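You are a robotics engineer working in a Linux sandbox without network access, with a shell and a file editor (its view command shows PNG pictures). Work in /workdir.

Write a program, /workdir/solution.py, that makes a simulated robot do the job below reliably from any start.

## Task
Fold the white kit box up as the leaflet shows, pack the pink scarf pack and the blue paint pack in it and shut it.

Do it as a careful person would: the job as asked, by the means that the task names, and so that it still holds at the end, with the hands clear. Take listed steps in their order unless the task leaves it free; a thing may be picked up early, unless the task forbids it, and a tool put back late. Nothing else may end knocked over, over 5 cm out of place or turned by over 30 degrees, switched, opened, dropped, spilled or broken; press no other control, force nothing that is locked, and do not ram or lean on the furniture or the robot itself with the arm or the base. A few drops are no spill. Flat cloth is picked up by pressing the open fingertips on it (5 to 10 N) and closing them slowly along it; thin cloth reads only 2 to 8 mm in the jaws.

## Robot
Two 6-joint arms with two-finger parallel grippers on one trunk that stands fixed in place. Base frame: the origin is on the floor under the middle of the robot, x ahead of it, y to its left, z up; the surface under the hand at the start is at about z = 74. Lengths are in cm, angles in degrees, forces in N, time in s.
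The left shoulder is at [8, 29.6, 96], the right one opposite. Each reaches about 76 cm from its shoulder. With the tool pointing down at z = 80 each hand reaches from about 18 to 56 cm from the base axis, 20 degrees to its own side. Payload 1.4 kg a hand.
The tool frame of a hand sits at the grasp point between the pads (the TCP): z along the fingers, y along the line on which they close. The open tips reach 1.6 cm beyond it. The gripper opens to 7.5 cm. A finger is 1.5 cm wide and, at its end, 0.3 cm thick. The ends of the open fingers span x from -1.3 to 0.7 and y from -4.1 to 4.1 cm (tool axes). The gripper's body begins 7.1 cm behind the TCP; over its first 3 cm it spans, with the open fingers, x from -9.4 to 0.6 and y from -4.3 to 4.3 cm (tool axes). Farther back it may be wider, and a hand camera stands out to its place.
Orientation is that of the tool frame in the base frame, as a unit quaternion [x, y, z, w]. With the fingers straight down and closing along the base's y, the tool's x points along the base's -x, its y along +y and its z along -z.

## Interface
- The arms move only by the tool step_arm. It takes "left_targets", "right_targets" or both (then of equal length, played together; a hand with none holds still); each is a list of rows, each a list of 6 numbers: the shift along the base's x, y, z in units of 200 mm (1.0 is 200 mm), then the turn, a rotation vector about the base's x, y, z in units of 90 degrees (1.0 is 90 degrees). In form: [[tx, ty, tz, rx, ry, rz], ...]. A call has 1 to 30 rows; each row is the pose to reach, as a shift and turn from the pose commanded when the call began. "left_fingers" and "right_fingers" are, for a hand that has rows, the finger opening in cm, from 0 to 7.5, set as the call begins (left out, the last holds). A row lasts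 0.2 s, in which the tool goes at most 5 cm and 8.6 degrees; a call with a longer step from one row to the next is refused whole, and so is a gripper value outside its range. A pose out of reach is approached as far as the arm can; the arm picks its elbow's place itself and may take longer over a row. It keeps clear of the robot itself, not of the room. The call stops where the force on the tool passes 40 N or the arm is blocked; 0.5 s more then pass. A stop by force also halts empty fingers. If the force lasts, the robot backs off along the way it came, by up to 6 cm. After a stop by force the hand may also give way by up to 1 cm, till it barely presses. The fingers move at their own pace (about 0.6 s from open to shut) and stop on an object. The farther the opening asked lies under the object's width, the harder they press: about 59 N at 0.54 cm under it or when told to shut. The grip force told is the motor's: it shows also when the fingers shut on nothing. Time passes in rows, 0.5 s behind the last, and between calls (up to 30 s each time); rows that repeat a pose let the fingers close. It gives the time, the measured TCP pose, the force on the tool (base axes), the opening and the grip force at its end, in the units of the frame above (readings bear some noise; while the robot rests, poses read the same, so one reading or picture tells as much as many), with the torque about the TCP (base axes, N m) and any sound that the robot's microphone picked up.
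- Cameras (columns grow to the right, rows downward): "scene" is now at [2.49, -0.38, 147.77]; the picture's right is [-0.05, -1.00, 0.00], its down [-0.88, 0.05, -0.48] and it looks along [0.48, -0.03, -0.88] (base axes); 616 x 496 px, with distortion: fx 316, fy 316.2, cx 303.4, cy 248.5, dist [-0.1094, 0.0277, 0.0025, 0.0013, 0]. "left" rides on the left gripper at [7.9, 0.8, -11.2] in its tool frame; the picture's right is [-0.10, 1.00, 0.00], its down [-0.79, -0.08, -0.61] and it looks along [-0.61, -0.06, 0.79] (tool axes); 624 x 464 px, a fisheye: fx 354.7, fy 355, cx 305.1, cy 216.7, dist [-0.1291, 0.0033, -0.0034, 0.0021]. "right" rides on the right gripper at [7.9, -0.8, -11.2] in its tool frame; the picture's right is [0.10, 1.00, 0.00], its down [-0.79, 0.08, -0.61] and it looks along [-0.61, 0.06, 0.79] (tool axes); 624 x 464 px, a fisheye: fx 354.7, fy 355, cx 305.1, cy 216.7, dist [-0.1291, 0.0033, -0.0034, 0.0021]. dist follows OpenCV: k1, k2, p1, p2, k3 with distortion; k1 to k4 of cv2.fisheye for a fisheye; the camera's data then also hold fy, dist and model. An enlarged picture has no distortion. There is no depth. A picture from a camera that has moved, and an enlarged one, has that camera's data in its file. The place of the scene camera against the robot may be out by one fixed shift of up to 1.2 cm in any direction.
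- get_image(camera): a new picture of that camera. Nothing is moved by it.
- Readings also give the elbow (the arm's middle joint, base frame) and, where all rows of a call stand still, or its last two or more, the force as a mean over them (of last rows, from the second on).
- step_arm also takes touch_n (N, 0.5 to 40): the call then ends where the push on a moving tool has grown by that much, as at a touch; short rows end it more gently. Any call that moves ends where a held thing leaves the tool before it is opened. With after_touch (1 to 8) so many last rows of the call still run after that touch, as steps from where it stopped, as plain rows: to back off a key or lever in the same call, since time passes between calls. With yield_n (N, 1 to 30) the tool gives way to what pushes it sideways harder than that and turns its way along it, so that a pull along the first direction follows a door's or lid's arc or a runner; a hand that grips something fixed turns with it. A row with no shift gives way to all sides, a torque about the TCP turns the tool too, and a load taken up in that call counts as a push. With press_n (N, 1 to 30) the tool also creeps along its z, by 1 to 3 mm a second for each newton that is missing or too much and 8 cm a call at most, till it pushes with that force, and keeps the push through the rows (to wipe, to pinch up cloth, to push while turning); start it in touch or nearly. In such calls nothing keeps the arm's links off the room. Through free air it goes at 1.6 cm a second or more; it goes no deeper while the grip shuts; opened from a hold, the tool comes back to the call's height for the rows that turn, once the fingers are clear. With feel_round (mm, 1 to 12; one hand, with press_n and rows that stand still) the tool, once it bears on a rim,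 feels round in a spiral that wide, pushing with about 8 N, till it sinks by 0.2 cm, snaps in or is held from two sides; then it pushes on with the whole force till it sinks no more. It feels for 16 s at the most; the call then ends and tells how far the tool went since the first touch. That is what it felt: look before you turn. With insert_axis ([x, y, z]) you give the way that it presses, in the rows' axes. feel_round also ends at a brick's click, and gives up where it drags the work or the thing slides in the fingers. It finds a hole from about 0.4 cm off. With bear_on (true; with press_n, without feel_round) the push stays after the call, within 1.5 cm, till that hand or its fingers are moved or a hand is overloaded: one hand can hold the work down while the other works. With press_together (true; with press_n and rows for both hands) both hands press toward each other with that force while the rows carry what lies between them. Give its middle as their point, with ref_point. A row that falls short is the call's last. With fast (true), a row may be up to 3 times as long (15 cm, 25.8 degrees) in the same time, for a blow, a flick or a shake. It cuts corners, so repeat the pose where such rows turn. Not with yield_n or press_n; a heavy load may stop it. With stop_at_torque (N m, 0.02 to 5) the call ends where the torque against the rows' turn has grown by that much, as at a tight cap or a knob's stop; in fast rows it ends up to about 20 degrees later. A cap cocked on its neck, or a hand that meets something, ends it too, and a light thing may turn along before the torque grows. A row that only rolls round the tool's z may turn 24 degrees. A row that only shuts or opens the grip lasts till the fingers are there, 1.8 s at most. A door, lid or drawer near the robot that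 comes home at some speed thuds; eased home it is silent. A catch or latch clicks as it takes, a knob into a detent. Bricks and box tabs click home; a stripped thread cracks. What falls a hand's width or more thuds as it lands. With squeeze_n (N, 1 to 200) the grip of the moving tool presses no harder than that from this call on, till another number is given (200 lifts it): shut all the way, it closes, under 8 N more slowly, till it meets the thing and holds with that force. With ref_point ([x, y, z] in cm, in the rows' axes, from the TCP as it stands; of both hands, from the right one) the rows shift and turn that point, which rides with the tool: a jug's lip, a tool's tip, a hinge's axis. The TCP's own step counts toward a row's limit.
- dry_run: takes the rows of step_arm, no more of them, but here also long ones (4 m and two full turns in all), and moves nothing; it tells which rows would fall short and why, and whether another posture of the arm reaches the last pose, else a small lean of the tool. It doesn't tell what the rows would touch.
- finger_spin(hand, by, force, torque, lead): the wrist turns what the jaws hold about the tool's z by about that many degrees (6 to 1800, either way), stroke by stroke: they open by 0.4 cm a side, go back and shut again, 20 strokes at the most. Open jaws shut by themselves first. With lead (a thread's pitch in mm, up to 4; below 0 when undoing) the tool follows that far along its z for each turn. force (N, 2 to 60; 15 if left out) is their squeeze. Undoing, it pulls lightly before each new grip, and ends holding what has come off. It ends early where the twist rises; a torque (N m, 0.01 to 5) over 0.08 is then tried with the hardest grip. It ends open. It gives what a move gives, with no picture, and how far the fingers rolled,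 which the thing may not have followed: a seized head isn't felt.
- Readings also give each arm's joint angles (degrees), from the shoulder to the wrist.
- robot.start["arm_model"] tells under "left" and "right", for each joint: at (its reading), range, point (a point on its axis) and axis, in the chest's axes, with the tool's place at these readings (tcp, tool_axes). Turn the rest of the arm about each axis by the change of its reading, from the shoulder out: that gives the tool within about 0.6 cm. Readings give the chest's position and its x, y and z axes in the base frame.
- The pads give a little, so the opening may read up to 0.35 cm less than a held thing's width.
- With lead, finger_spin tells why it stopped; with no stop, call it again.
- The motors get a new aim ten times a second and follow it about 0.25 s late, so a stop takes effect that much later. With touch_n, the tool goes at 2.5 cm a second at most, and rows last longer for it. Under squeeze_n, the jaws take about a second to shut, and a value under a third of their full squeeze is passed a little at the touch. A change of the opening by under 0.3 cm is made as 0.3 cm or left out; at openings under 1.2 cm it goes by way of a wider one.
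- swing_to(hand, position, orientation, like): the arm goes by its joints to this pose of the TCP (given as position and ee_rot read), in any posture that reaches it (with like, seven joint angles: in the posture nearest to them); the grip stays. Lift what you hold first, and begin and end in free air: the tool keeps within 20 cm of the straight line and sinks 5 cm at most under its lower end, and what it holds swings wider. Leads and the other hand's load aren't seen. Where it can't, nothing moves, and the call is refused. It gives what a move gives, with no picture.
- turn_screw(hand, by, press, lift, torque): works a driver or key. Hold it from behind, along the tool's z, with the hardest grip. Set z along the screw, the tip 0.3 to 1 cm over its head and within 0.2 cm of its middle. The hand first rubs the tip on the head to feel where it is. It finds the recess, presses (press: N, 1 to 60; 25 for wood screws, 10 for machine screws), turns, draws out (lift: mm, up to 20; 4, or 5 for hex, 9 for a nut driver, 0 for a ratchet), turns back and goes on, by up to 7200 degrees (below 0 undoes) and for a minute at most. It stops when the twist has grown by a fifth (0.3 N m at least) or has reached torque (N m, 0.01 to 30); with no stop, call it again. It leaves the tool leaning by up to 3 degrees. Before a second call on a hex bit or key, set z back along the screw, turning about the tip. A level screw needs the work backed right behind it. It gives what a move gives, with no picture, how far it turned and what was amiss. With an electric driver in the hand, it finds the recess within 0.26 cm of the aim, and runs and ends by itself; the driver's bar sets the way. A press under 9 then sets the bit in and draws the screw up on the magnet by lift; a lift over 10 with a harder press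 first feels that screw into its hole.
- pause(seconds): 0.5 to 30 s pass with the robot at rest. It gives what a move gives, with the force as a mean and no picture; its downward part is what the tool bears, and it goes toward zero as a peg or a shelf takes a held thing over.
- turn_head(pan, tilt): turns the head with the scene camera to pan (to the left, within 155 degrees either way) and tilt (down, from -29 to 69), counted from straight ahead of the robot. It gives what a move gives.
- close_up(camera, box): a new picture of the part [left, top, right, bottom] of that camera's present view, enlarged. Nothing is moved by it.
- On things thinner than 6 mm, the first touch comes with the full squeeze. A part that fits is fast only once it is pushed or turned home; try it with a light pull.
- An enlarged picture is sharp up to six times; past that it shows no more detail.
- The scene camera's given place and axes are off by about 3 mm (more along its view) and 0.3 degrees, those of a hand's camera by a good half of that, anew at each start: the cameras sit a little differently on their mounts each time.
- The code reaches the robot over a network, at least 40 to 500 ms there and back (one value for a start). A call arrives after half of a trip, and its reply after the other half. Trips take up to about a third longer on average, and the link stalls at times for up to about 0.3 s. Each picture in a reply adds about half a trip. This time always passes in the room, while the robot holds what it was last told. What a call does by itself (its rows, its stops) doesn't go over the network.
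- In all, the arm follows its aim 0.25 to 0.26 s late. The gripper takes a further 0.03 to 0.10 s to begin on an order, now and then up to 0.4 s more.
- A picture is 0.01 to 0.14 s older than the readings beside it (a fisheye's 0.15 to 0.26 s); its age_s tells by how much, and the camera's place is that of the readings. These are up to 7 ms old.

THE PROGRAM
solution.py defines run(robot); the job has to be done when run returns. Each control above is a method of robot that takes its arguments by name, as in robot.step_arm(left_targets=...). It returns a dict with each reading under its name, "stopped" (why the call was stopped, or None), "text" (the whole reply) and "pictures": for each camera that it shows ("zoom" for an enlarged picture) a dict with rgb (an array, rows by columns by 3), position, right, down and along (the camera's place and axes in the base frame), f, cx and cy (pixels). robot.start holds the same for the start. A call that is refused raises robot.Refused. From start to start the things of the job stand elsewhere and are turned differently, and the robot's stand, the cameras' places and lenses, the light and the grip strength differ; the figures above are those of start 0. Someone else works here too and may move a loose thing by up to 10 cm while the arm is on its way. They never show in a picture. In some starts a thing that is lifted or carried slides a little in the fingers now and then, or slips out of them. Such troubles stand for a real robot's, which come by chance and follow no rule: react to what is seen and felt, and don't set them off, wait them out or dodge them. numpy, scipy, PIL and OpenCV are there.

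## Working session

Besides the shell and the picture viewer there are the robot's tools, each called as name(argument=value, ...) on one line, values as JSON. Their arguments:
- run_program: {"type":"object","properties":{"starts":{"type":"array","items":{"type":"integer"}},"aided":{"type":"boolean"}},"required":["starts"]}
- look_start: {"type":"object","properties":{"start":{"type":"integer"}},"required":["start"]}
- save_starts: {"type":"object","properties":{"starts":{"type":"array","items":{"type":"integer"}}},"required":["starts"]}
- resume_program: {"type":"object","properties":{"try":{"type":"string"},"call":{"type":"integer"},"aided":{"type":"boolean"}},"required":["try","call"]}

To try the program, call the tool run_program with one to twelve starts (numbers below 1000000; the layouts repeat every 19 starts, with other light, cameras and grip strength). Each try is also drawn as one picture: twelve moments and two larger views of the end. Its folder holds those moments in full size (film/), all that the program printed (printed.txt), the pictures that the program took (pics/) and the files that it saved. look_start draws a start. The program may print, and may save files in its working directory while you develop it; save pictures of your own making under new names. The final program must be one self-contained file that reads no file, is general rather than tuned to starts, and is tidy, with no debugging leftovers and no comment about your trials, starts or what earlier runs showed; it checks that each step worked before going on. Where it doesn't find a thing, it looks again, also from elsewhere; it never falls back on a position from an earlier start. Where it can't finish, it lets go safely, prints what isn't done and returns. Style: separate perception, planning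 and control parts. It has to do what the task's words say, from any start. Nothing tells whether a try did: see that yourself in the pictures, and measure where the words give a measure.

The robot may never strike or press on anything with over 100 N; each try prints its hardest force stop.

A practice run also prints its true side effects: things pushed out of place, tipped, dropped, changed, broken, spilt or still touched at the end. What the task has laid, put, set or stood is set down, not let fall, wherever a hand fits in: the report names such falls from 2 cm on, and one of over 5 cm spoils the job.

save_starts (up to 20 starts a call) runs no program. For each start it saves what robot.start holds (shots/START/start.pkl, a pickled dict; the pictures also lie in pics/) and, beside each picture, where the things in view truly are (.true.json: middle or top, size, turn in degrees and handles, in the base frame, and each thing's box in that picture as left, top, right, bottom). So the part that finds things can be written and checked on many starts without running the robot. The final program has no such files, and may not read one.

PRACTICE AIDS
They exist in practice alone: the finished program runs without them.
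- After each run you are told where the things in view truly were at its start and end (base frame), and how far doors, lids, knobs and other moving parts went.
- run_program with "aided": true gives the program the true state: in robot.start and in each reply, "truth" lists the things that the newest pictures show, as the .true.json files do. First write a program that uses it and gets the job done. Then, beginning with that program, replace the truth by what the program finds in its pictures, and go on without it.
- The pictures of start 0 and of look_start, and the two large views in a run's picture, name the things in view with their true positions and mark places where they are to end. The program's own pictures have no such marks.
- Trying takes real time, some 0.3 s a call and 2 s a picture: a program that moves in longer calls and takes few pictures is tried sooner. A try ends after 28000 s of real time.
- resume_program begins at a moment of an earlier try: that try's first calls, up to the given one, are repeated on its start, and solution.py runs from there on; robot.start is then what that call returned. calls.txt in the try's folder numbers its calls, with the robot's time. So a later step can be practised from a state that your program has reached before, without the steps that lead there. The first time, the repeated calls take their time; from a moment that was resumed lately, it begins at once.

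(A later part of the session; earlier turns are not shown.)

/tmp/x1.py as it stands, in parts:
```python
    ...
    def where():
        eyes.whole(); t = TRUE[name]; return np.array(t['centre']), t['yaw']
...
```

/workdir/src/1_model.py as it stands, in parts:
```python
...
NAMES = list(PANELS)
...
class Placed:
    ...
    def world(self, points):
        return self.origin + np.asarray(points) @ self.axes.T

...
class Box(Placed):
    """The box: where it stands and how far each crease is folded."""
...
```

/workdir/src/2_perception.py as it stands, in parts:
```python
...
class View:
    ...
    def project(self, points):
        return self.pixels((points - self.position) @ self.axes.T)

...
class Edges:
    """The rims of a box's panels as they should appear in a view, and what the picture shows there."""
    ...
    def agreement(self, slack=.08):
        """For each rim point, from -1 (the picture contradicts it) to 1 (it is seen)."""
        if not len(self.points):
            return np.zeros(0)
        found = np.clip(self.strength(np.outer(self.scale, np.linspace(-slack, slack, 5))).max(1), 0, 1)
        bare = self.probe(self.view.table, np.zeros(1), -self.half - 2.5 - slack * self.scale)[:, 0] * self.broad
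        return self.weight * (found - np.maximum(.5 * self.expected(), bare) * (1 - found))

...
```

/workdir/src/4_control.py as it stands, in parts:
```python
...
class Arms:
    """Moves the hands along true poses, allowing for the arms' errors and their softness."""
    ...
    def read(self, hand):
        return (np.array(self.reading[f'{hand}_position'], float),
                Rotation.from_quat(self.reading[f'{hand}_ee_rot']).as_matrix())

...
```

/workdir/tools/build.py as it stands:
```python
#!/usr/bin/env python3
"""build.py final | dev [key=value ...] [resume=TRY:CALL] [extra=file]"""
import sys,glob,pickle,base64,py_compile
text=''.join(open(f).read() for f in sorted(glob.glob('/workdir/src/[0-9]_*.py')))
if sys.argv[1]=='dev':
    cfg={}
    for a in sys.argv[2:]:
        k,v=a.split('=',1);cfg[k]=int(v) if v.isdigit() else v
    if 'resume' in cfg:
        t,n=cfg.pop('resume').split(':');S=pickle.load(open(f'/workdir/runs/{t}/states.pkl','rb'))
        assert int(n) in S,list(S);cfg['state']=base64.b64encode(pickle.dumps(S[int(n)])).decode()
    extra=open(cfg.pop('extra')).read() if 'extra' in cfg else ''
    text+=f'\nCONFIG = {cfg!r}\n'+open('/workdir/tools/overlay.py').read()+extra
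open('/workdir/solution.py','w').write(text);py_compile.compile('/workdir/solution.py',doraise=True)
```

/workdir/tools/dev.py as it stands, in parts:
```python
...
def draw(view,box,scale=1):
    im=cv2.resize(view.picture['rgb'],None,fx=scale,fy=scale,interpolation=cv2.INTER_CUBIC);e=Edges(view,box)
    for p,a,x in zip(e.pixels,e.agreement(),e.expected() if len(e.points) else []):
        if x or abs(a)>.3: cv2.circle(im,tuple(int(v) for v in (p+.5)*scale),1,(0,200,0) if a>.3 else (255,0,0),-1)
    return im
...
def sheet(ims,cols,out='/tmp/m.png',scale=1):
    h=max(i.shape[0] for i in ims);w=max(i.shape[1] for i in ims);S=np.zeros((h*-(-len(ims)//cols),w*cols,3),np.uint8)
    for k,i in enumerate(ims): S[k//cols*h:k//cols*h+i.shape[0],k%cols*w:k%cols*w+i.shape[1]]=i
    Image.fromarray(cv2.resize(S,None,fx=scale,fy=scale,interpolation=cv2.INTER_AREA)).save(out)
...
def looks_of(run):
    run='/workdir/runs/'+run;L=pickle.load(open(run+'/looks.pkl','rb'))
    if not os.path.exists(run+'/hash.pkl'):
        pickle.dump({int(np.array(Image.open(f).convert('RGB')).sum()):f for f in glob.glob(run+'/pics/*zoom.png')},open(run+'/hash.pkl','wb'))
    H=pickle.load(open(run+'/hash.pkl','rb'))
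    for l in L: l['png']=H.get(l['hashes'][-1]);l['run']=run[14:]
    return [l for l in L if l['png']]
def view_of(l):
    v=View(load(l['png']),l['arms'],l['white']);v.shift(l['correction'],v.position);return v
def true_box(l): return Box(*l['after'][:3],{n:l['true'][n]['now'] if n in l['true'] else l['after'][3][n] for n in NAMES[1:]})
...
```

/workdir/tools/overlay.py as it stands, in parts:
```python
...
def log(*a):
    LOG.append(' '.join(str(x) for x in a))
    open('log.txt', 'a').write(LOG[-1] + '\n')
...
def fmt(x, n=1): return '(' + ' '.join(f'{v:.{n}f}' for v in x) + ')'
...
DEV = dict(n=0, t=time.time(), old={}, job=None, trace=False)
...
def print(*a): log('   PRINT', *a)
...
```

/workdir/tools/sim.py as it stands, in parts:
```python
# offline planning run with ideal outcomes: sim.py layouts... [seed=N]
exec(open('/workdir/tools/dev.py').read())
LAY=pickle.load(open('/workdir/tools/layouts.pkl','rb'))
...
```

```bash
cd /workdir && sed -n 321,510p src/5_steps.py
```

```text
# ----------------------------------------------------------------------------------- front wall

def ridge(wall):
    """The middle of the front wall's upper crease."""
    return np.array([HALF_DEPTH, 0, CARD / 2]) + WALL * rising(wall)


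def front_edge(box):
    """The middle of the inner wall's free edge."""
    return ridge(box['front wall']) + 5.5 * rising(box['front wall'] + curl(box))


class FrontStep(HeldStep):
    """A step on the front wall, with the base held down."""

    def spots(self, box):
        return list(itertools.product((0, -2, -4), (-5, -2, 2, 5)))

    def ways(self, scene, box):
        ways = []
        for flip, pitch in itertools.product((1, -1), range(-10, 26, 5)):
            straddle = Straddle(ridge(0)[:2], 0, 5.5, flip, pitch, 1.8)
            ways += [Way(hand, self.key_poses(straddle, box), .8 * abs(pitch), self.feet(straddle), straddle=straddle)
                     for hand in SIGN]
        return ways

    def pose(self, straddle, point, roll, force=NO_FORCE, opening=0.):
        return pushing(straddle.pose(point[0] - straddle.origin[0], point[2], roll, 0, opening), force)

    def doubts(self, box):
        return [front_states()]


class RaiseFront(FrontStep):
    """Sweeps the front wall up by its far edge, and goes on till the inner wall lies over the box."""
    OPENING, RADIUS, TOP = 3., 3.2, 172

    def __str__(self):
        return 'raise the front wall'

    def feet(self, straddle):
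        return straddle.feet()

    def low(self, straddle, u, height, force=NO_FORCE):
        return self.pose(straddle, np.array([u, 0, height]), -27, force, -self.OPENING)

    def sweep(self, straddle, wall, slope, effort=1.):
        """The outer fingertip behind the inner wall, which points this far round from u."""
        point = ridge(wall) + self.RADIUS * rising(slope) + CARD / 2 * rising(slope - 90)
        force = CREASE / (self.RADIUS + WALL * max(cos(slope - wall) - .2, 0)) * rising(slope + 90)
        return self.pose(straddle, point, np.interp(slope, (70, 125), (-27, 0)), effort * force, -self.OPENING)

    def key_poses(self, straddle, box):
        return [self.low(straddle, 16.6, 0), self.low(straddle, 19.7, 0), self.low(straddle, 19.7, 4), self.sweep(straddle, 55, 80),
                self.sweep(straddle, 90, self.TOP), raised(self.sweep(straddle, 45, 80, 0), 4)]

    def folds(self, box):
        return front_angles([48], [42])[0]

    def work(self, hand, way, box):
        straddle, (far, _, height) = way.straddle, front_edge(box)
        height = max(height - 2.2, 0)
        hand.approach(self.low(straddle, far + .9, height + 4), self.OPENING)
        hand.go(self.low(straddle, far + .9, height + 1), step=2.5)
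        hand.go(self.low(straddle, far + .9, height), step=.5, wait=1)
        if height < .1:
            hand.go(self.low(straddle, far + .9, 0, -4 * Z), step=1)
        hand.go(self.low(straddle, far - 2.2, height, -3 * Z * (height < .1)), step=.7, wait=1)
        bend = max(curl(box), 15) + 12
        hand.go([self.sweep(straddle, wall, wall + bend) for wall in np.linspace(box['front wall'], 90, 10)[1:]]
                + [self.sweep(straddle, 90, slope) for slope in np.linspace(90 + bend, self.TOP, 5)[1:]], step=1.3)
        hand.dwell(4)
        hand.go([self.sweep(straddle, *angles, 0) for angles in ((90, 135), (70, 108), (45, 80))], step=2)
        hand.go(way.poses[-1])


class RollFront(FrontStep):
    """Rolls the inner wall over the ears, clamps it there and draws it down till its tabs click into the base."""
    RADIUS, PUSH = 4.2, 9
    CURLED, ROLLED = 75, 140

    def __str__(self):
        return 'roll the front wall over'

    def feet(self, straddle):
        return [np.zeros(3), HALF_DEPTH * X]

    def touch(self, straddle, wall, slope, effort=0., gap=0., opening=6.):
        """The inner fingertip on the inner wall, which points this far round from u."""
        normal = rising(slope - 90)
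        point = (ridge(wall) + WALL_TOP * rising(min(slope, wall + 90)) + (self.RADIUS - WALL_TOP) * rising(slope)
                 + (CARD / 2 + gap) * normal)
        force = np.interp(slope, (160, 200), (0, 3)) * rising(slope) - np.interp(slope, (110, 160, 195), (2.5, 5, self.PUSH)) * normal
        return self.pose(straddle, point, np.interp(slope, (100, 170), (-18, 0)), effort * force, opening + .3)

    def behind(self, straddle, wall, opening, gap=0., force=NO_FORCE):
        """The outer fingertip on the front wall's outer face, the inner one higher."""
        return self.pose(straddle, ridge(wall) + [CARD / 2 + gap, 0, -1.1], -20, force, -opening)

    def clamp(self, straddle, height, lean=0.):
        return self.pose(straddle, np.array([7.8, 0, height]), lean)

    def standing(self, box):
        return curl(box) < self.CURLED or box['front wall'] + curl(box) < 115

    def above(self, straddle, box):
        """The pose from which the hand comes down, outside an inner wall that overhangs."""
        start = self.start(straddle, box)
        return start._replace(point=start.point + 4 * rising(min(box['front wall'] + curl(box) - 10, 90)))

    def start(self, straddle, box):
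        wall = box['front wall']
        if self.standing(box):
            return self.touch(straddle, wall, wall + curl(box), gap=1.2)
        return self.behind(straddle, wall, 7.4, .6) if curl(box) < self.ROLLED else self.clamp(straddle, 4)

    def key_poses(self, straddle, box):
        return [self.start(straddle, box), self.above(straddle, box), self.touch(straddle, 90, 180),
                self.clamp(straddle, 9), self.clamp(straddle, 2.2)]

    def folds(self, box):
        return LOCKED

    def roll(self, hand, straddle, box):
        """Brings the front wall upright, by the inner wall while that stands up, and the inner wall down."""
        wall, slope, standing = box['front wall'], box['front wall'] + curl(box), self.standing(box)
        hand.approach(self.above(straddle, box), 6 if standing else 7.4)
        hand.go(self.start(straddle, box), step=2)
        if standing:
            upright = slope + 92 - wall
            hand.go([self.touch(straddle, wall + (90 - wall) * k, slope + (upright - slope) * k, k) for k in (0, .3, .6, 1)]
                    + [self.touch(straddle, 90, angle, 1) for angle in np.linspace(upright, 195, 5)[1:]], step=1.5)
        elif curl(box) < self.ROLLED:
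            hand.go([self.behind(straddle, angle, 7.4, 0, -2 * X) for angle in np.linspace(wall, 90, 4)[1:]], step=1.5)
            hand.go(self.behind(straddle, 90, 4.4, 0, -2 * X), 4.4, wait=2)
        else:
            return
        for slope, spare in ((205, .8), (218, .6), (230, .3), (242, 0)):
            opening = 8.6 + (spare if standing else -.5) - self.touch(straddle, 90, slope).point[0]
            pose = self.touch(straddle, 90, slope, 1, opening=opening)
            hand.go(pose if standing else pushing(pose, pose.force * Z - X), opening, step=1, squeeze_n=12)

    def work(self, hand, way, box):
        straddle = way.straddle
        self.roll(hand, straddle, box)
        height = hand.tip()[2] - straddle.corner
        for squeeze, rise, lean, wait in ((12, 0, 0, 4), (30, 0, 0, 3), (200, .2, -3, 3)) + ((200, .5, -9, 4), (200, .2, 0, 4)) * 3:
            hand.go(self.clamp(straddle, height + rise, lean), 0, squeeze_n=squeeze, wait=wait)
            if hand.opening() < 1.1 and squeeze > 30:
                break
        hand.expect_grip(.5, 1.2)
        hand.go(self.clamp(straddle, height), 0)
        for push in (10, 16, 21, 26, 30):
            if hand.arms.clicks() < TABS:
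                hand.go(pushing(self.clamp(straddle, height), 3 * X - push * Z), 0, squeeze_n=10, step=1, wait=2)
        hand.go(self.clamp(straddle, hand.tip()[2]), 0, step=1)
        hand.go(self.clamp(straddle, hand.tip()[2]), 5, wait=3)
        hand.go(self.clamp(straddle, 9))


class LockFront(Step):
    """Presses the top of the rolled front wall, so that its tabs sit right home in the base."""

    def __str__(self):
        return "press the front wall's tabs home"

    def ways(self, scene, box):
        ways = []
        for hand, v, sideways, yaw, pitch in itertools.product(SIGN, (0, -3, 3), (0, -10, 10), range(0, 360, 30), (0, 10)):
            top = Pose(np.array([7.7, v, 5.65]), rot(X, sideways) @ down(yaw, pitch))
            ways.append(Way(hand, [top, raised(top, 4), pushing(top, -15 * Z)],
                            .3 * abs(v) + .3 * abs(sideways) + .4 * pitch + 7 * abs(sin(yaw)), top.point, 0))
        return ways

    def outcome(self, progress):
        return progress._replace(box=progress.box.folded(LOCKED), locked=True, tries=progress.tries + Counter([str(self)]))

    def doubts(self, box):
        return [front_states()]

    def perform(self, eyes, way):
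        hand, (top, above, _) = Hand(eyes, way.hand, eyes.scene.box), way.poses
        hand.approach(above, 0)
        hand.go(raised(top, -.6), step=1, wait=1)
        for push in (6, 13, 20, 27, 33):
            if push <= 20 or eyes.arms.clicks() < TABS:
                hand.go(pushing(raised(top, -.4), -push * Z), step=1, wait=1)
        hand.go([top, above], step=1.5)
```

```bash
cd /workdir && python3 tools/lg.py 098_start45 t 421 | cut -c1-200; sed -n '430,436p' runs/098_start45/calls.txt | cut -c1-900; grep -n "force on the tool" runs/09[2-8]*/log.txt | grep STOP | cut -c1-140
```

```text
[421] 525s > roll the front wall over left e20 c0 flip=1 pitch=0 at=(13.3 1.8) | hold (-2 2) e18 c6
 [422] r (-1.9 2.0 8.3)w0.00 F (0 -1 2) box (-0.1 -0.5 0.1) -0 
 [424] r (-1.8 1.8 0.3)w0.00 F (2 -1 2) box (-0.1 -0.5 0.1) -0 
 [425] r (-2.1 1.9 0.1)w0.00 F (0 0 14) box (-0.1 -0.5 0.1) -0 
 [426] l (12.0 1.9 12.4)(17.7 1.9 10.7) F (0 7 -1) box (-0.1 -0.5 0.1) -0 
 [427] l (11.8 1.6 8.5)(17.5 1.6 6.7) F (1 -0 3) box (-0.1 -0.5 0.1) -0 
 [428] l (4.4 1.7 3.6)(10.4 1.7 3.7) F (-0 -1 8) box (-0.1 -0.5 0.1) -0 FW=91 IW=18 LFE=93 LS=91 RFE=93 RS=90 WT=98
 [429] l (4.8 1.6 2.8)(10.2 1.7 2.9) F (2 6 6) box (-0.1 -0.5 0.1) -0 IW=32
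 [430] l (5.6 1.7 1.8)(10.2 1.7 2.0) F (-2 2 4) box (-0.1 -0.5 0.1) -0 IW=52
 [431] l (6.1 1.7 1.6)(10.0 1.7 1.7) F (-5 -3 4) box (-0.1 -0.5 0.1) -0 IW=59 LFE=91 RFE=91
 [432] l (6.4 1.7 1.6)(9.4 1.7 1.7) F (-8 -7 3) box (0.1 -0.5 0.1) -0 
 [433] STOP stopped in row 1 (right hand): the force on the tool passed its limit 
 [433] l (6.0 1.6 1.7)(8.3 1.6 1.7) F (-2 -6 2) box (-0.2 -0.5 0.1) -0 IW=61 RFE=90 WT=97
 [434] l (6.0 1.6 1.8)(8.2 1.6 1.7) F (0 2 2) box (-0.2 -0.5 0.2) -0 FW=89 IW=63
 [435] r (-1.5 1.9 0.4)w0.00 F (0 -0 1) box (-0.2 -0.5 0.2) -0 
 PRINT roll the front wall over: stopped in row 1 (right hand): the force on the tool passed its limit at 40 N (the readings are from after the stop);
 [436] l (6.0 1.7 1.8)(8.1 1.7 1.7) F (1 1 0) box (-0.2 -0.5 0.2) -0 
 [437] l (4.6 1.7 1.8)(9.3 1.7 1.7) F (-0 -0 1) box (0.1 -0.5 0.1) -0 IW=50 WT=91
 [438] l (4.8 1.7 9.4)(9.4 1.7 9.4) F (1 3 -2) box (0.5 -0.5 0.1) -0 FW=52 IW=34 LFE=86 LS=84 RS=87 WT=56
 [439] l (38.7 21.0 22.2)(42.9 22.9 22.2) F (2 -2 1) box (0.5 -0.5 0.1) -0 
 [440] r (-1.5 2.0 0.4)w0.00 F (-0 -0 0) box (0.5 -0.5 0.1) -0 
 [441] r (-1.6 2.0 8.2)w0.00 F (0 -1 -2) box (0.5 -0.5 0.1) -0 
 [442] r (-29.0 -8.1 22.4)w0.00 F (0 -1 -0) box (0.5 -0.5 0.1) -0 
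[445] 549s =: at (32.7 -7.5 65.9) err (-0.5 0.3 -0.1) FW=54/52 WT=46/56 IW=4/34 LFE=92/86
430 824.6 s step_arm
431 825.7 s step_arm
432 826.5 s step_arm
433 827.3 s step_arm
434 828.1 s swing_to
435 829.0 s swing_to
436 829.8 s step_arm
runs/092_start0/log.txt:31:   [417] STOP stopped in row 1 (right hand): the force on the tool passed its limit 
runs/094_start23/log.txt:296:   [400] STOP stopped in row 5 (right hand): the force on the tool passed its limit 
runs/094_start23/log.txt:379:   [512] STOP stopped in row 5 (left hand): the force on the tool passed its limit a
runs/094_start23/log.txt:407:   [557] STOP stopped in row 5 (left hand): the force on the tool passed its limit a
runs/094_start26/log.txt:41:   [108] STOP stopped in row 3 (right hand): the force on the tool passed its limit 
runs/094_start26/log.txt:237:   [322] STOP stopped in row 17 (left hand): the force on the tool passed its limit 
runs/094_start26/log.txt:416:   [524] STOP stopped in row 2 (right hand): the force on the tool passed its limit 
runs/094_start31/log.txt:442:   [577] STOP stopped in row 5 (left hand): the force on the tool passed its limit a
runs/095_start23/log.txt:4:   [470] STOP stopped in row 6 (left hand): the force on the tool passed its limit a
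runs/098_start34/log.txt:191:   [285] STOP stopped in row 4 (left hand): the force on the tool passed its limit a
runs/098_start37/log.txt:305:   [414] STOP stopped in row 6 (left hand): the force on the tool passed its limit a
runs/098_start45/log.txt:326:   [433] STOP stopped in row 1 (right hand): the force on the tool passed its limit 
```

```bash
cd /workdir && grep "PRINT.*passed its limit" runs/098_start45/log.txt runs/098_start37/log.txt runs/098_start34/log.txt | cut -c1-600; cat > /tmp/x2.py <<'E'
_c2 = Arms.call
def call2(self, control, **k):
    r = _c2(self, control, **k)
    if control in ('step_arm','swing_to'):
        log('RAW', DEV['n'], 'R', r['right_contact_force'], r['right_wrist_torque'], r['right_gripper_force'], r['right_joint angles'], 'lag', fmt(self.command['right'][0] - self.read('right')[0]), {a: b for a, b in k.items() if 'targets' not in a})
        if r['stopped']: log('TEXT', r['text'][:700])
    return r
Arms.call = call2
E
python3 tools/build.py dev resume=098_start45:421 steps=1 extra=/tmp/x2.py tail=1
```

```text
runs/098_start45/log.txt:   PRINT roll the front wall over: stopped in row 1 (right hand): the force on the tool passed its limit at 40 N (the readings are from after the stop); the commanded pose is now the measured one; looking again
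runs/098_start37/log.txt:   PRINT raise the front wall: stopped in row 6 (left hand): the force on the tool passed its limit at 40 N (the readings are from after the stop); the commanded pose is now the measured one; looking again
runs/098_start34/log.txt:   PRINT lift the wall top: stopped in row 4 (left hand): the force on the tool passed its limit at 40 N (the readings are from after the stop); the commanded pose is now the measured one; looking again
```

resume_program(try="098_start45", call=421, aided=true)

```text
start 45: the program ran to its end; ended at 854 s after 29 calls; force stops 0; side effects: none; picture: runs/099_start45/film.png
truly, at the start (base frame, cm): white kit box middle [36.0, -9.8, 74.1], turned 112.0 degrees; pink scarf pack middle [51.8, 14.3, 75.0], turned 13.0 degrees; white kit box inside top [35.9, -9.9, 74.3], turned 112.0 degrees; blue paint pack middle [72.9, 7.3, 74.9], turned -24.0 degrees; white kit box right front ear middle [41.8, 4.6, 74.1], turned to -0.0 degrees (shut 90.0, open 0.0); white kit box back wall middle [26.1, -13.9, 74.1], turned to -0.0 degrees (shut 90.0, open 0.0); white kit box right back ear middle [21.9, -3.5, 74.1], turned to 0.0 degrees (shut 90.0, open 0.0); white kit box right side middle [31.8, 0.6, 74.1], turned to 0.0 degrees (shut 90.0, open 0.0); white kit box lid middle [16.6, -17.7, 74.1], turned to 0.0 degrees (shut 90.0, open 0.0); white kit box right lid wing middle [12.5, -8.4, 74.1], turned to 0.0 degrees (shut 90.0, open 0.0); white kit box left back ear middle [30.4, -24.2, 74.1], turned to 0.0 degrees (shut 90.0, open 0.0); white kit box left side middle [40.3, -20.2, 74.1], turned to -0.0 degrees (shut 90.0, open 0.0); white kit box left lid wing middle [20.2, -27.3,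 74.1], turned to 0.0 degrees (shut 90.0, open 0.0); white kit box front wall middle [46.0, -5.8, 74.1], turned to -0.0 degrees (shut 90.0, open 0.0); white kit box wall top middle [48.6, -4.7, 74.1], turned to -0.0 degrees (shut 90.0, open 0.0); white kit box inner wall middle [51.3, -3.6, 74.1], turned to -0.0 degrees (shut 90.0, open 0.0)
truly, at the end (base frame, cm): white kit box middle [33.1, -8.1, 74.1], turned 156.0 degrees; pink scarf pack middle [51.8, 14.3, 75.0], turned 13.0 degrees; white kit box inside top [33.0, -8.3, 74.3], turned 156.0 degrees; blue paint pack middle [72.9, 7.3, 74.9], turned -24.0 degrees; white kit box lid flap middle [20.8, -36.2, 74.2], turned to 0.0 degrees (shut 90.0, open 0.0); white kit box left lid wing middle [33.9, -31.7, 74.2], turned to 0.2 degrees (shut 90.0, open 0.0); white kit box lid middle [24.7, -27.3, 74.2], turned to -0.0 degrees (shut 90.0, open 0.0); white kit box left back ear middle [35.2, -17.8, 76.8], turned to 86.4 degrees (shut 90.0, open 0.0); white kit box right lid wing middle [15.3, -23.5, 74.2], turned to 1.0 degrees (shut 90.0, open 0.0); white kit box back wall middle [28.8, -18.0, 74.2], turned to 0.0 degrees (shut 90.0, open 0.0); white kit box right back ear middle [24.5, -13.1, 76.8], turned to 87.6 degrees (shut 90.0, open 0.0); kit box leaflet middle [60.0, -30.3, 87.3], turned -129.0 degrees; white kit box left side middle [41.1, -11.6, 76.7], turned to 88.8 degrees (shut 90.0, open 0.0); white kit box right side middle [25.1, -4.6, 76.7], turned to 88.8 degrees (shut 90.0, open 0.0); white kit box right front ear middle [30.9, 1.4, 76.8], turned to 89.6 degrees (shut 90.0, open 0.0); white kit box wall top middle [36.2, -0.9, 79.3], turned to 79.9 degrees (shut 90.0, open 0.0)
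truly, parts that move: white kit box right front ear turns from 90 (shut) to 0 (open) degrees: -0 at the start, -25 to 149.7 on the way, 89.6 at the end; white kit box back wall turns from 90 (shut) to 0 (open) degrees: -0 at the start, -3.6 to 1.8 on the way, 0 at the end; white kit box right back ear turns from 90 (shut) to 0 (open) degrees: 0 at the start, -25 to 148.1 on the way, 87.6 at the end; white kit box right side turns from 90 (shut) to 0 (open) degrees: 0 at the start, 0 to 145.2 on the way, 88.8 at the end; white kit box lid turns from 90 (shut) to 0 (open) degrees: 0 at the start, -0.2 to 2.8 on the way, -0 at the end; white kit box right lid wing turns from 90 (shut) to 0 (open) degrees: 0 at the start, 0 to 1.4 on the way, 1 at the end; white kit box left back ear turns from 90 (shut) to 0 (open) degrees: 0 at the start, -13.8 to 146.2 on the way, 86.4 at the end; white kit box left side turns from 90 (shut) to 0 (open) degrees: -0 at the start, -0 to 141.3 on the way, 88.8 at the end
h
```

```bash
cd /workdir && grep "RAW\|TEXT" runs/099_start45/log.txt | head -14 | cut -c1-230; python3 tools/lg.py 098_start37 t 405 | cut -c1-150 | head -16;  python3 tools/lg.py 098_start34 t 279 | cut -c1-150 | head -10; python3 tools/lg.py 098_start42 t 247 | cut -c1-150 | head -10
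```

```text
RAW 424 R [-2.9, -1.7, 0.7] [-0.02, -0.05, 0.03] 43.0 [30.8, 5.6, 0.0, 134.9, 24.8, 88.7, 95.8] lag (-1.7 -28.7 13.7) {'right_fingers': 0.0}
RAW 426 R [0.1, 0.5, 1.6] [-0.03, 0.04, -0.01] 43.4 [31.0, 21.6, 0.0, 140.7, 3.1, 88.7, 96.2] lag (0.0 0.0 7.8) {}
RAW 427 R [1.4, 1.6, 8.1] [-0.04, -0.04, 0.0] 42.9 [30.9, 21.9, 0.0, 141.0, 3.8, 89.2, 95.6] lag (0.4 0.6 -0.1) {}
RAW 428 R [0.7, 2.3, 8.3] [-0.01, -0.06, 0.01] 43.0 [30.9, 21.9, 0.0, 141.0, 3.8, 89.2, 95.7] lag (-3.0 -2.7 -2.1) {'left_fingers': 6.0}
RAW 429 R [1.3, 1.3, 8.0] [0.04, -0.04, -0.03] 42.8 [30.9, 21.9, 0.0, 141.0, 3.8, 89.2, 95.7] lag (-3.0 -2.7 -2.1) {}
RAW 430 R [0.6, 0.8, 8.1] [0.04, -0.06, 0.02] 42.9 [30.9, 21.9, 0.0, 141.0, 3.7, 89.2, 95.7] lag (-3.0 -2.7 -2.1) {}
RAW 431 R [0.4, 2.5, 7.4] [0.03, -0.1, -0.01] 42.7 [30.9, 21.9, 0.0, 141.0, 3.7, 89.2, 95.7] lag (-3.0 -2.7 -2.1) {'left_fingers': 5.1720937709569625, 'squeeze_n': 12}
RAW 432 R [0.9, 1.4, 8.2] [-0.03, -0.04, 0.01] 42.9 [30.9, 21.9, 0.0, 141.0, 3.7, 89.2, 95.7] lag (-3.0 -2.7 -2.1) {'left_fingers': 4.578635644647434, 'squeeze_n': 12}
RAW 433 R [1.3, 1.9, 7.6] [0.07, -0.04, 0.02] 43.2 [30.9, 21.9, 0.0, 141.0, 3.7, 89.2, 95.7] lag (-3.0 -2.8 -2.1) {'left_fingers': 3.7847958175833565, 'squeeze_n': 12}
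RAW 434 R [1.3, 1.8, 8.3] [0.07, 0.04, 0.1] 42.7 [31.0, 22.0, 0.0, 140.9, 3.8, 89.1, 95.8] lag (-3.0 -2.8 -2.1) {'left_fingers': 2.8876030657415592, 'squeeze_n': 12}
RAW 435 R [0.2, 1.0, 9.2] [0.02, -0.04, 0.07] 43.5 [31.0, 22.0, 0.0, 140.8, 3.8, 89.1, 95.8] lag (-3.0 -2.8 -2.1) {'left_fingers': 0.0, 'squeeze_n': 12}
RAW 436 R [-0.4, -0.1, 11.2] [0.02, -0.03, 0.02] 42.3 [31.0, 22.0, 0.0, 140.8, 3.9, 89.2, 95.8] lag (-3.0 -2.8 -2.1) {'left_fingers': 0.0, 'squeeze_n': 30}
RAW 437 R [-0.3, 0.8, 9.2] [-0.08, -0.13, -0.04] 42.4 [31.0, 22.0, 0.0, 140.8, 3.9, 89.2, 95.8] lag (-3.0 -2.8 -2.1) {'left_fingers': 0.0, 'squeeze_n': 200}
RAW 438 R [0.0, 1.6, 8.7] [0.04, -0.02, 0.06] 43.1 [31.0, 22.0, 0.0, 140.8, 3.9, 89.2, 95.8] lag (-3.0 -2.8 -2.1) {'left_fingers': 0.0}
[405] 516s > raise the front wall left e20 c12 flip=1 pitch=15 at=(13.3 1.8) | hold (-4 -2) e17 c14
 [406] r (-4.0 -2.0 8.5)w0.00 F (-4 3 -0) box (0.0 -0.3 0.2) -1 
 [408] r (-4.0 -2.1 0.3)w0.00 F (1 0 3) box (0.0 -0.3 0.1) -1 
 [409] r (-4.2 -2.1 0.2)w0.00 F (-0 2 12) box (0.0 -0.3 0.1) -1 
 [410] l (16.7 2.0 5.6)(19.4 2.0 4.2) F (0 4 2) box (0.0 -0.3 0.1) -1 
 [411] l (16.7 1.7 2.7)(19.4 1.7 1.4) F (0 0 1) box (0.0 -0.3 0.1) -1 
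 [412] l (16.7 1.8 1.7)(19.4 1.8 0.3) F (1 1 2) box (0.0 -0.3 0.1) -1 FW=0
 [413] l (16.9 1.8 1.5)(19.6 1.9 0.2) F (1 -2 4) box (0.0 -0.3 0.1) -1 
 [414] STOP stopped in row 6 (left hand): the force on the tool passed its limit a
 [414] l (15.4 1.6 1.4)(18.1 1.7 0.2) F (-0 -1 -0) box (0.0 -0.3 0.1) 0 WT=18
 [415] l (15.4 1.6 1.4)(18.1 1.7 0.2) F (0 1 0) box (0.0 -0.3 0.1) 0 
 [416] r (-3.8 -2.1 0.4)w0.00 F (-3 4 2) box (0.0 -0.3 0.1) 0 
 PRINT raise the front wall: stopped in row 6 (left hand): the force on the tool passed its limit at 40 N (the readings are from after the stop); the 
 [417] l (15.4 1.6 1.4)(18.2 1.7 0.2) F (-0 1 1) box (0.0 -0.3 0.1) 0 
 [418] l (13.4 1.6 2.5)(18.4 1.7 0.2) F (-2 1 3) box (0.0 -0.3 0.1) 0 
 [419] l (13.2 1.6 9.0)(18.7 2.0 9.0) F (0 1 -2) box (0.0 -0.3 0.1) 0 
[279] 360s > lift the wall top left e15 c8 flip=1 pitch=10 at=(13.3 1.5) 
 [280] l (12.1 1.6 7.2)(19.5 1.6 7.2) F (2 9 -0) box (-0.2 -0.2 0.2) 0 
 [282] l (12.0 1.5 1.5)(19.5 1.5 1.5) F (1 5 2) box (-0.2 -0.2 0.2) 0 
 [283] l (12.0 1.4 0.4)(19.5 1.4 0.3) F (0 1 0) box (-0.2 -0.2 0.2) 0 
 [284] l (11.9 1.8 -0.2)(19.4 1.8 -0.5) F (0 -3 16) box (-0.1 -0.2 0.1) 0 
 [285] STOP stopped in row 4 (left hand): the force on the tool passed its limit a
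 [285] l (12.3 1.4 0.3)(18.6 1.4 -0.0) F (-1 -2 0) box (-0.2 -0.2 0.2) -1 
 [286] l (12.4 1.5 0.3)(18.7 1.5 0.0) F (1 4 0) box (-0.2 -0.2 0.2) -1 
 [287] r (-29.1 -5.8 22.4)(-26.4 -4.5 22.4) F (-1 0 0) box (-0.2 -0.2 0.2) -1 
 PRINT lift the wall top: stopped in row 4 (left hand): the force on the tool passed its limit at 40 N (the readings are from after the stop); the com
[247] 302s > lift the wall top left e10 c20 flip=1 pitch=30 at=(13.3 1.5) 
 [248] l (12.0 2.0 7.5)(19.4 2.0 7.5) F (-9 9 -1) box (-0.4 -0.8 0.2) -0 
 [250] l (12.2 1.6 1.8)(19.6 1.6 1.8) F (-1 1 1) box (-0.4 -0.8 0.2) -0 
 [251] l (12.2 1.5 0.7)(19.6 1.5 0.8) F (-3 2 0) box (-0.4 -0.8 0.2) -0 
 [252] l (11.9 2.1 -0.0)(19.2 2.2 -0.3) F (-2 4 16) box (-0.5 -0.7 0.2) -0 
 [253] l (12.3 2.1 -0.0)(18.7 2.2 -0.3) F (1 -0 16) box (-0.3 -0.7 0.2) -0 
 [254] STOP stopped in row 4 (left hand): the arm was blocked (hand on something o
 [254] l (13.2 1.6 1.1)(16.5 1.6 4.9) F (2 -2 -2) box (-0.4 -0.8 0.2) -0 WT=8
 [255] l (13.2 1.7 1.1)(16.5 1.7 4.8) F (-0 1 -2) box (-0.4 -0.8 0.2) -0 
 [256] r (-20.4 -26.8 22.0)w0.00 F (-0 -0 1) box (-0.4 -0.8 0.2) -0 
```

```bash
cd /workdir && cat tools/dev.py | sed -n 1,33p; sed -n 20,254p src/2_perception.py
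```

```text
import glob,json,pickle,time,sys,os
from PIL import Image
for f in sorted(glob.glob('/workdir/src/[0-9]_*.py')): exec(compile(open(f).read(),f,'exec'))
np.set_printoptions(precision=2,suppress=True,linewidth=200)
def load(png):
    p=json.load(open(png[:-4]+'.json'));p['rgb']=np.array(Image.open(png).convert('RGB'));return p
def truth_of(k):
    T={}
    for f in glob.glob(f'/workdir/shots/{k}/pics/*.true.json'):
        t=json.load(open(f));t=t if isinstance(t,list) else t['things']
        T.update({x['name']:x for x in t})
    return T
def draw(view,box,scale=1):
    im=cv2.resize(view.picture['rgb'],None,fx=scale,fy=scale,interpolation=cv2.INTER_CUBIC);e=Edges(view,box)
    for p,a,x in zip(e.pixels,e.agreement(),e.expected() if len(e.points) else []):
        if x or abs(a)>.3: cv2.circle(im,tuple(int(v) for v in (p+.5)*scale),1,(0,200,0) if a>.3 else (255,0,0),-1)
    return im
def poly(im,view,P,col=(255,255,0),scale=1): cv2.polylines(im,[np.int32((view.project(P)+.5)*scale)],True,col,1)
def sheet(ims,cols,out='/tmp/m.png',scale=1):
    h=max(i.shape[0] for i in ims);w=max(i.shape[1] for i in ims);S=np.zeros((h*-(-len(ims)//cols),w*cols,3),np.uint8)
    for k,i in enumerate(ims): S[k//cols*h:k//cols*h+i.shape[0],k%cols*w:k%cols*w+i.shape[1]]=i
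    Image.fromarray(cv2.resize(S,None,fx=scale,fy=scale,interpolation=cv2.INTER_AREA)).save(out)
def short(n): return ''.join(w[0] for w in n.split()).upper()
def looks_of(run):
    run='/workdir/runs/'+run;L=pickle.load(open(run+'/looks.pkl','rb'))
    if not os.path.exists(run+'/hash.pkl'):
        pickle.dump({int(np.array(Image.open(f).convert('RGB')).sum()):f for f in glob.glob(run+'/pics/*zoom.png')},open(run+'/hash.pkl','wb'))
    H=pickle.load(open(run+'/hash.pkl','rb'))
    for l in L: l['png']=H.get(l['hashes'][-1]);l['run']=run[14:]
    return [l for l in L if l['png']]
def view_of(l):
    v=View(load(l['png']),l['arms'],l['white']);v.shift(l['correction'],v.position);return v
def true_box(l): return Box(*l['after'][:3],{n:l['true'][n]['now'] if n in l['true'] else l['after'][3][n] for n in NAMES[1:]})
    def __init__(self, picture, arms=None, white=None):
        self.picture, self.arms = picture, arms
        self.position = np.array(picture['position'], float)
        self.axes = np.array([picture['right'], picture['down'], picture['along']], float)
        rgb = cv2.GaussianBlur(np.float32(picture['rgb']), (0, 0), .7)
        self.white = card_colour(rgb) if white is None else white
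        self.rgb = rgb / self.white
        self.brown = -blueness(cv2.GaussianBlur(self.rgb, (0, 0), .8))
        self.table = np.clip((-self.brown - .045) / .04, 0, 1)
        self.light = np.log(self.rgb[..., 0] + 15)

    def shift(self, motion, about):
        """Moves the camera by a shift and a turn about a point."""
        rotation = turn(motion[3:])
        self.position = rotation @ (self.position - about) + about + motion[:3]
        self.axes = self.axes @ rotation.T

    def project(self, points):
        return self.pixels((points - self.position) @ self.axes.T)

    def pixels(self, rays):
        picture = self.picture
        x, y = (rays[..., k] / np.maximum(rays[..., 2], 1e-3) for k in (0, 1))
        square = x * x + y * y + 1e-12
        if picture.get('model') == 'fisheye':
            angle = np.arctan(np.sqrt(square))
            scale = angle * np.polyval([*picture['dist'][::-1], 1], angle ** 2) / np.sqrt(square)
            x, y = x * scale, y * scale
        elif picture.get('model') == 'radial':
            k1, k2, p1, p2, k3 = picture['dist']
            scale = np.polyval([k3, k2, k1, 1], square)
            x, y = (x * scale + 2 * p1 * x * y + p2 * (square + 2 * x * x),
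                    y * scale + p1 * (square + 2 * y * y) + 2 * p2 * x * y)
        pixels = np.stack([x * picture['f'] + picture['cx'], y * picture.get('fy', picture['f']) + picture['cy']], -1)
        return np.where((square < 3)[..., None], pixels, -1e3)

    def sees(self, points, border=3):
        """Which points are in the picture and not behind the robot."""
        pixels = self.project(points)
        seen = ((pixels > border) & (pixels < np.array(self.table.shape[::-1]) - border)).all(-1)
        if self.arms is not None:
            rays = points - self.position
            ledge = self.position[0] + rays[..., 0] * (CHEST_Z + CHEST_HALF - self.position[2]) / rays[..., 2]
            seen &= (ledge > CHEST_FRONT + .5) | (points[..., 2] > CHEST_Z + CHEST_HALF)
            centres, radii = self.arms[:, :3] - self.position, self.arms[:, 3]
            along = unit(rays) @ centres.T
            seen &= ~((dot(centres, centres) - along ** 2 < radii ** 2) & (along < norm(rays)[..., None])).any(-1)
        return seen


def sample(image, pixels):
    return ndimage.map_coordinates(image, [pixels[..., 1], pixels[..., 0]], order=1, cval=0)


def arm_shadow(hand, q):
    """Balls (x, y, z, radius) that cover what an arm can hide from the scene camera."""
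    chain = forward(hand, q)
    upper = np.c_[np.linspace(chain.joints[0], chain.joints[2], 6), np.full(6, 6.5)]
    return np.r_[np.c_[cover(chain), COVER_RADII + .5], np.c_[balls(chain), BALL_RADII + 1], upper]


# ------------------------------------------------------------------------------ the box's edges

class Edges:
    """The rims of a box's panels as they should appear in a view, and what the picture shows there."""

    def __init__(self, view, box, panels=None):
        self.view = view
        axes, origins = box.frames()
        chosen = np.flatnonzero(np.isin(RIM_PANEL, panels)) if panels else np.arange(len(RIM))
        points = dot(axes[RIM_PANEL[chosen]], RIM[chosen, None]) + origins[RIM_PANEL[chosen]]
        seen = view.sees(points, 8) & ~self.hidden(points, axes, origins)
        chosen, self.points = chosen[seen], points[seen]
        self.panel = RIM_PANEL[chosen]
        outward, normal = dot(axes[self.panel], RIM_OUTWARD[chosen, None]), axes[self.panel, :, 2]
        ray = unit(self.points - view.position)
        across = np.cross(np.cross(normal, outward), ray)
        self.weight = norm(across)
        self.across = unit(across) * np.where(dot(across, outward) < 0, -1, 1)[:, None]
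        self.pixels = view.project(self.points)
        step = (view.project(self.points + .05 * self.across) - self.pixels) / .05
        self.scale, self.direction = norm(step), unit(step)
        self.half = CARD / 2 * abs(dot(normal, self.across)) * self.scale
        self.facing = dot(outward, ray) < 0
        self.cut = RIM_CUT[chosen]
        self.core = self.facing & self.cut & (self.half > .6)
        self.broad = dot(outward, self.across) > .15

    def hidden(self, points, axes, origins):
        hidden = np.zeros(len(points), bool)
        for planes, frame, origin in zip(PLANES, axes, origins):
            eye, ends = ((p - origin) @ frame - CARD / 2 * Z for p in (self.view.position, points))
            behind = np.flatnonzero(ends[:, 2] * np.sign(eye[2]) < -.15)
            ends = ends[behind]
            hidden[behind] |= outside(planes, ends + (eye - ends) * (ends[:, 2] / (ends[:, 2] - eye[2]))[:, None]) < .15
        return hidden

    def probe(self, image, offsets, further):
        return sample(image, self.pixels[:, None] + (offsets + further[:, None])[..., None] * self.direction[:, None])

    def strength(self, offsets):
        """How clearly each rim shows at these offsets (pixels): as card against table, or by its brown core."""
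        light, table, half = self.view.light, self.view.table, self.half
        face = np.where(self.facing, -half, half)
        step = self.probe(light, offsets, face - 1.3) - self.probe(light, offsets, face + 1.3)
        step = np.where(self.facing[:, None], (step + self.probe(light, offsets, half - 1.3)
                                               - self.probe(light, offsets, half + 1.3)), step)
        outline = step * self.probe(table, offsets, half + 3.5) * (1 - self.probe(table, offsets, face - 2.5))
        brown = self.view.brown
        beside = np.maximum(self.probe(brown, offsets, -half - 2.5), self.probe(brown, offsets, half + 2.5))
        core = self.probe(brown, offsets, 0 * half) - np.maximum(beside, -.01)
        return np.where(self.core[:, None], np.maximum(core / .04, np.tanh(outline / .3) * .65), outline / .3)

    def expected(self):
        return self.core | (self.probe(self.view.table, np.zeros(1), self.half + 3.5)[:, 0] > .5)

    def agreement(self, slack=.08):
        """For each rim point, from -1 (the picture contradicts it) to 1 (it is seen)."""
        if not len(self.points):
            return np.zeros(0)
        found = np.clip(self.strength(np.outer(self.scale, np.linspace(-slack, slack, 5))).max(1), 0, 1)
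        bare = self.probe(self.view.table, np.zeros(1), -self.half - 2.5 - slack * self.scale)[:, 0] * self.broad
        return self.weight * (found - np.maximum(.5 * self.expected(), bare) * (1 - found))

    def measure(self, reach):
        """Offsets (cm) of the rims that are found within reach, and which these are."""
        offsets = np.linspace(-reach, reach, 25)
        strength = self.strength(np.outer(self.scale, offsets)) if len(self.points) else np.zeros((0, 25))
        best = (strength * (1 - .3 * (offsets / reach) ** 2)).argmax(1)
        found = (strength.max(1) > .5) & (best > 0) & (best < 24)
        peak = np.maximum(strength - .7 * strength[np.arange(len(best)), best, None], 0)
        peak *= abs(offsets - offsets[best, None]) < np.maximum(2 / self.scale[:, None], reach / 10)
        return (peak @ offsets / (peak.sum(1) + 1e-9))[found], found

    def motion_rows(self, about):
        """How each rim moves across itself for a shift (cm) and a turn (degrees) about a point."""
        return np.c_[self.across, np.radians(np.cross(self.points - about, self.across))]

    def crease_row(self, box, name):
        axes, origins = (part[NAMES.index(name)] for part in box.frames())
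        hinge = axes @ np.r_[PANELS[name].hinge, CARD / 2] + origins
        row = self.motion_rows(hinge)[:, 3:] @ (axes @ heading(PANELS[name].away - 90))
        return row * np.isin(self.panel, carried_by(name))


def robust_step(rows, offsets, spread, reach, done):
    """Least-squares change that meets the offsets, held back by a prior on the change made so far."""
    change, prior = np.zeros(rows.shape[1]), np.diag(1 / np.square(spread))
    for width in reach * np.array([1, .5, .3, .3]):
        weights = 1 / (1 + ((offsets - rows @ change) / width) ** 2) ** 2 / .15 ** 2
        information = rows.T @ (rows * weights[:, None]) + prior
        change = np.linalg.solve(information, rows.T @ (weights * offsets) - prior @ done)
    return change, information


def fit_box(view, box, creases=(), reaches=(.6, .3, .2), panels=None):
    """The box's place and the angles of these creases, drawn onto the edges in the view."""
    spread, done = np.r_[2, 2, 5, [4] * len(creases)], np.zeros(3 + len(creases))
    for reach in reaches:
        edges = Edges(view, box, panels)
        offsets, found = edges.measure(reach)
        rows = np.column_stack([edges.motion_rows(box.origin)[:, [0, 1, 5]]] + [edges.crease_row(box, n) for n in creases])
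        change, _ = robust_step(rows[found], offsets, spread, reach, done)
        done += change
        box = box.at(box.x + change[0], box.y + change[1], box.yaw + change[2])
        box = box.folded({name: box[name] + step for name, step in zip(creases, change[3:])})
    return box


def fit_camera(view, box, about, spread, reaches):
    """Moves the view's camera till the box's edges match; returns that motion and how well it is known."""
    done, information = np.zeros(6), None
    for reach in reaches:
        edges = Edges(view, box)
        offsets, found = edges.measure(reach)
        change, information = robust_step(-edges.motion_rows(about + done[:3])[found], offsets, spread, reach, done)
        view.shift(change, about + done[:3])
        done = np.r_[done[:3] + change[:3], turn_vector(turn(change[3:]) @ turn(done[3:]))]
    return done, information


def fit_scene_camera(view, box, done, reach):
    """Moves the scene camera and the blank together, till the blank has its true size and shape."""
    edges = Edges(view, box)
    offsets, found = edges.measure(reach)
    rows = np.c_[-edges.motion_rows(view.position), edges.motion_rows(box.origin)[:, [0, 1, 5]]]
    change, _ = robust_step(rows[found], offsets, [.01, .01, .8, .15, .15, .01, 9, 9, 9], reach, np.r_[done, 0, 0, 0])
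    view.shift(change[:6], view.position)
    return change[:6], box.at(box.x + change[6], box.y + change[7], box.yaw + change[8])


def match(view, box, panels=None):
    """Share of the expected edges that the view shows, and how many were expected."""
    edges = Edges(view, box, panels)
    if not len(edges.points):
        return 0., 0
    agreement = edges.agreement(.15)
    telling = edges.expected() | (abs(agreement) > .3)
    return agreement[telling].sum() / (edges.weight[telling].sum() + 1e-9), int(telling.sum())


def certainty(view, box, panels=None):
    share, count = match(view, box, panels)
    return share - 10 / max(count, 1)


def angles_of(name):
    return [{name: angle} for angle in range(-40 if name.endswith('ear') else 0, 125, 2)]


def front_angles(walls, curls):
    """Sets of angles of the front wall's three creases; the upper one takes most of the curl."""
    tops = [(both, min(.9 * both, .2 * both + 38)) for both in curls]
    return [{'front wall': wall, 'wall top': top, 'inner wall': both - top} for wall in walls for both, top in tops]


def front_states():
    """The ways in which the front wall can come to rest: sprung back, or rolled over and wedged."""
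    return front_angles(range(0, 66, 4), range(0, 126, 5)) + front_angles((74, 82, 90), range(125, 181, 5))


def scan_creases(view, box, candidates, margin=0.):
    """The box with the best supported of these sets of angles; those far from its own need more support."""
    panels = sorted({k for name in candidates[0] for k in carried_by(name)})
    boxes = [box] + [box.folded(angles) for angles in candidates]
    scores = np.array([edges.agreement(.12) @ np.where(edges.cut, 1, .3)          # each crease is two panels' rim
                       for edges in (Edges(view, other, panels) for other in boxes)])
    distances = [max(abs(other[name] - box[name]) for name in candidates[0]) for other in boxes]
    scores -= abs(scores) * np.interp(distances, (25, 40), (0, .3))
    scores[0] += margin
    return boxes[scores.argmax()]


# ------------------------------------------------------------------------- things on the table
```

```bash
cd /workdir && cat > /tmp/d.py <<'E'
exec(open('/workdir/tools/dev.py').read())
L=[l for l in looks_of('098_start45') if 400<l['n']<660]
ims=[]
for l in L:
    v=view_of(l);tb=true_box(l);eb=Box(*l['after'])
    N=['front wall','wall top','inner wall'];panels=[NAMES.index(n) for n in N]
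    def sc(b):
        e=Edges(v,b,panels);return round(float(e.agreement(.12)@np.where(e.cut,1,.3)),1)
    print(l['n'],'est',[round(eb[n]) for n in N],sc(eb),'true',[round(tb[n]) for n in N],sc(tb),'before',[round(l['before'][3].get(n,0)) for n in N])
    if len(ims)<4 and l['n'] in (445,561,470,519):
        c=v.project(tb.world(np.array([9,0,3.]))).astype(int)
        a=draw(v,tb,2)[max(0,2*c[1]-220):2*c[1]+200,max(0,2*c[0]-260):2*c[0]+260];ims.append(a)
sheet(ims,2)
E
python3 /tmp/d.py
```

```text
420 est [45, 52, 8] 84.6 true [49, 48, 2] 55.7 before [48, 38, 4]
445 est [54, 46, 4] 42.8 true [52, 56, 34] 8.8 before [45, 52, 8]
470 est [20, 54, 25] 62.8 true [16, 56, 26] 42.0 before [54, 46, 4]
495 est [14, 55, 29] 63.0 true [14, 56, 25] 43.7 before [20, 54, 25]
519 est [47, 55, 35] 0.0 true [46, 56, 32] 0.0 before [14, 55, 29]
532 est [47, 56, 34] 53.1 true [46, 56, 32] 12.8 before [47, 55, 35]
561 est [48, 57, 39] 48.6 true [51, 25, 65] 16.2 before [90, 90, 90]
596 est [48, 59, 47] 42.3 true [52, 20, 79] 15.0 before [90, 90, 90]
629 est [50, 44, 5] 40.7 true [52, 21, 82] 18.1 before [90, 90, 90]
654 est [12, 56, 37] 73.0 true [13, 23, 67] 20.9 before [50, 44, 5]
```

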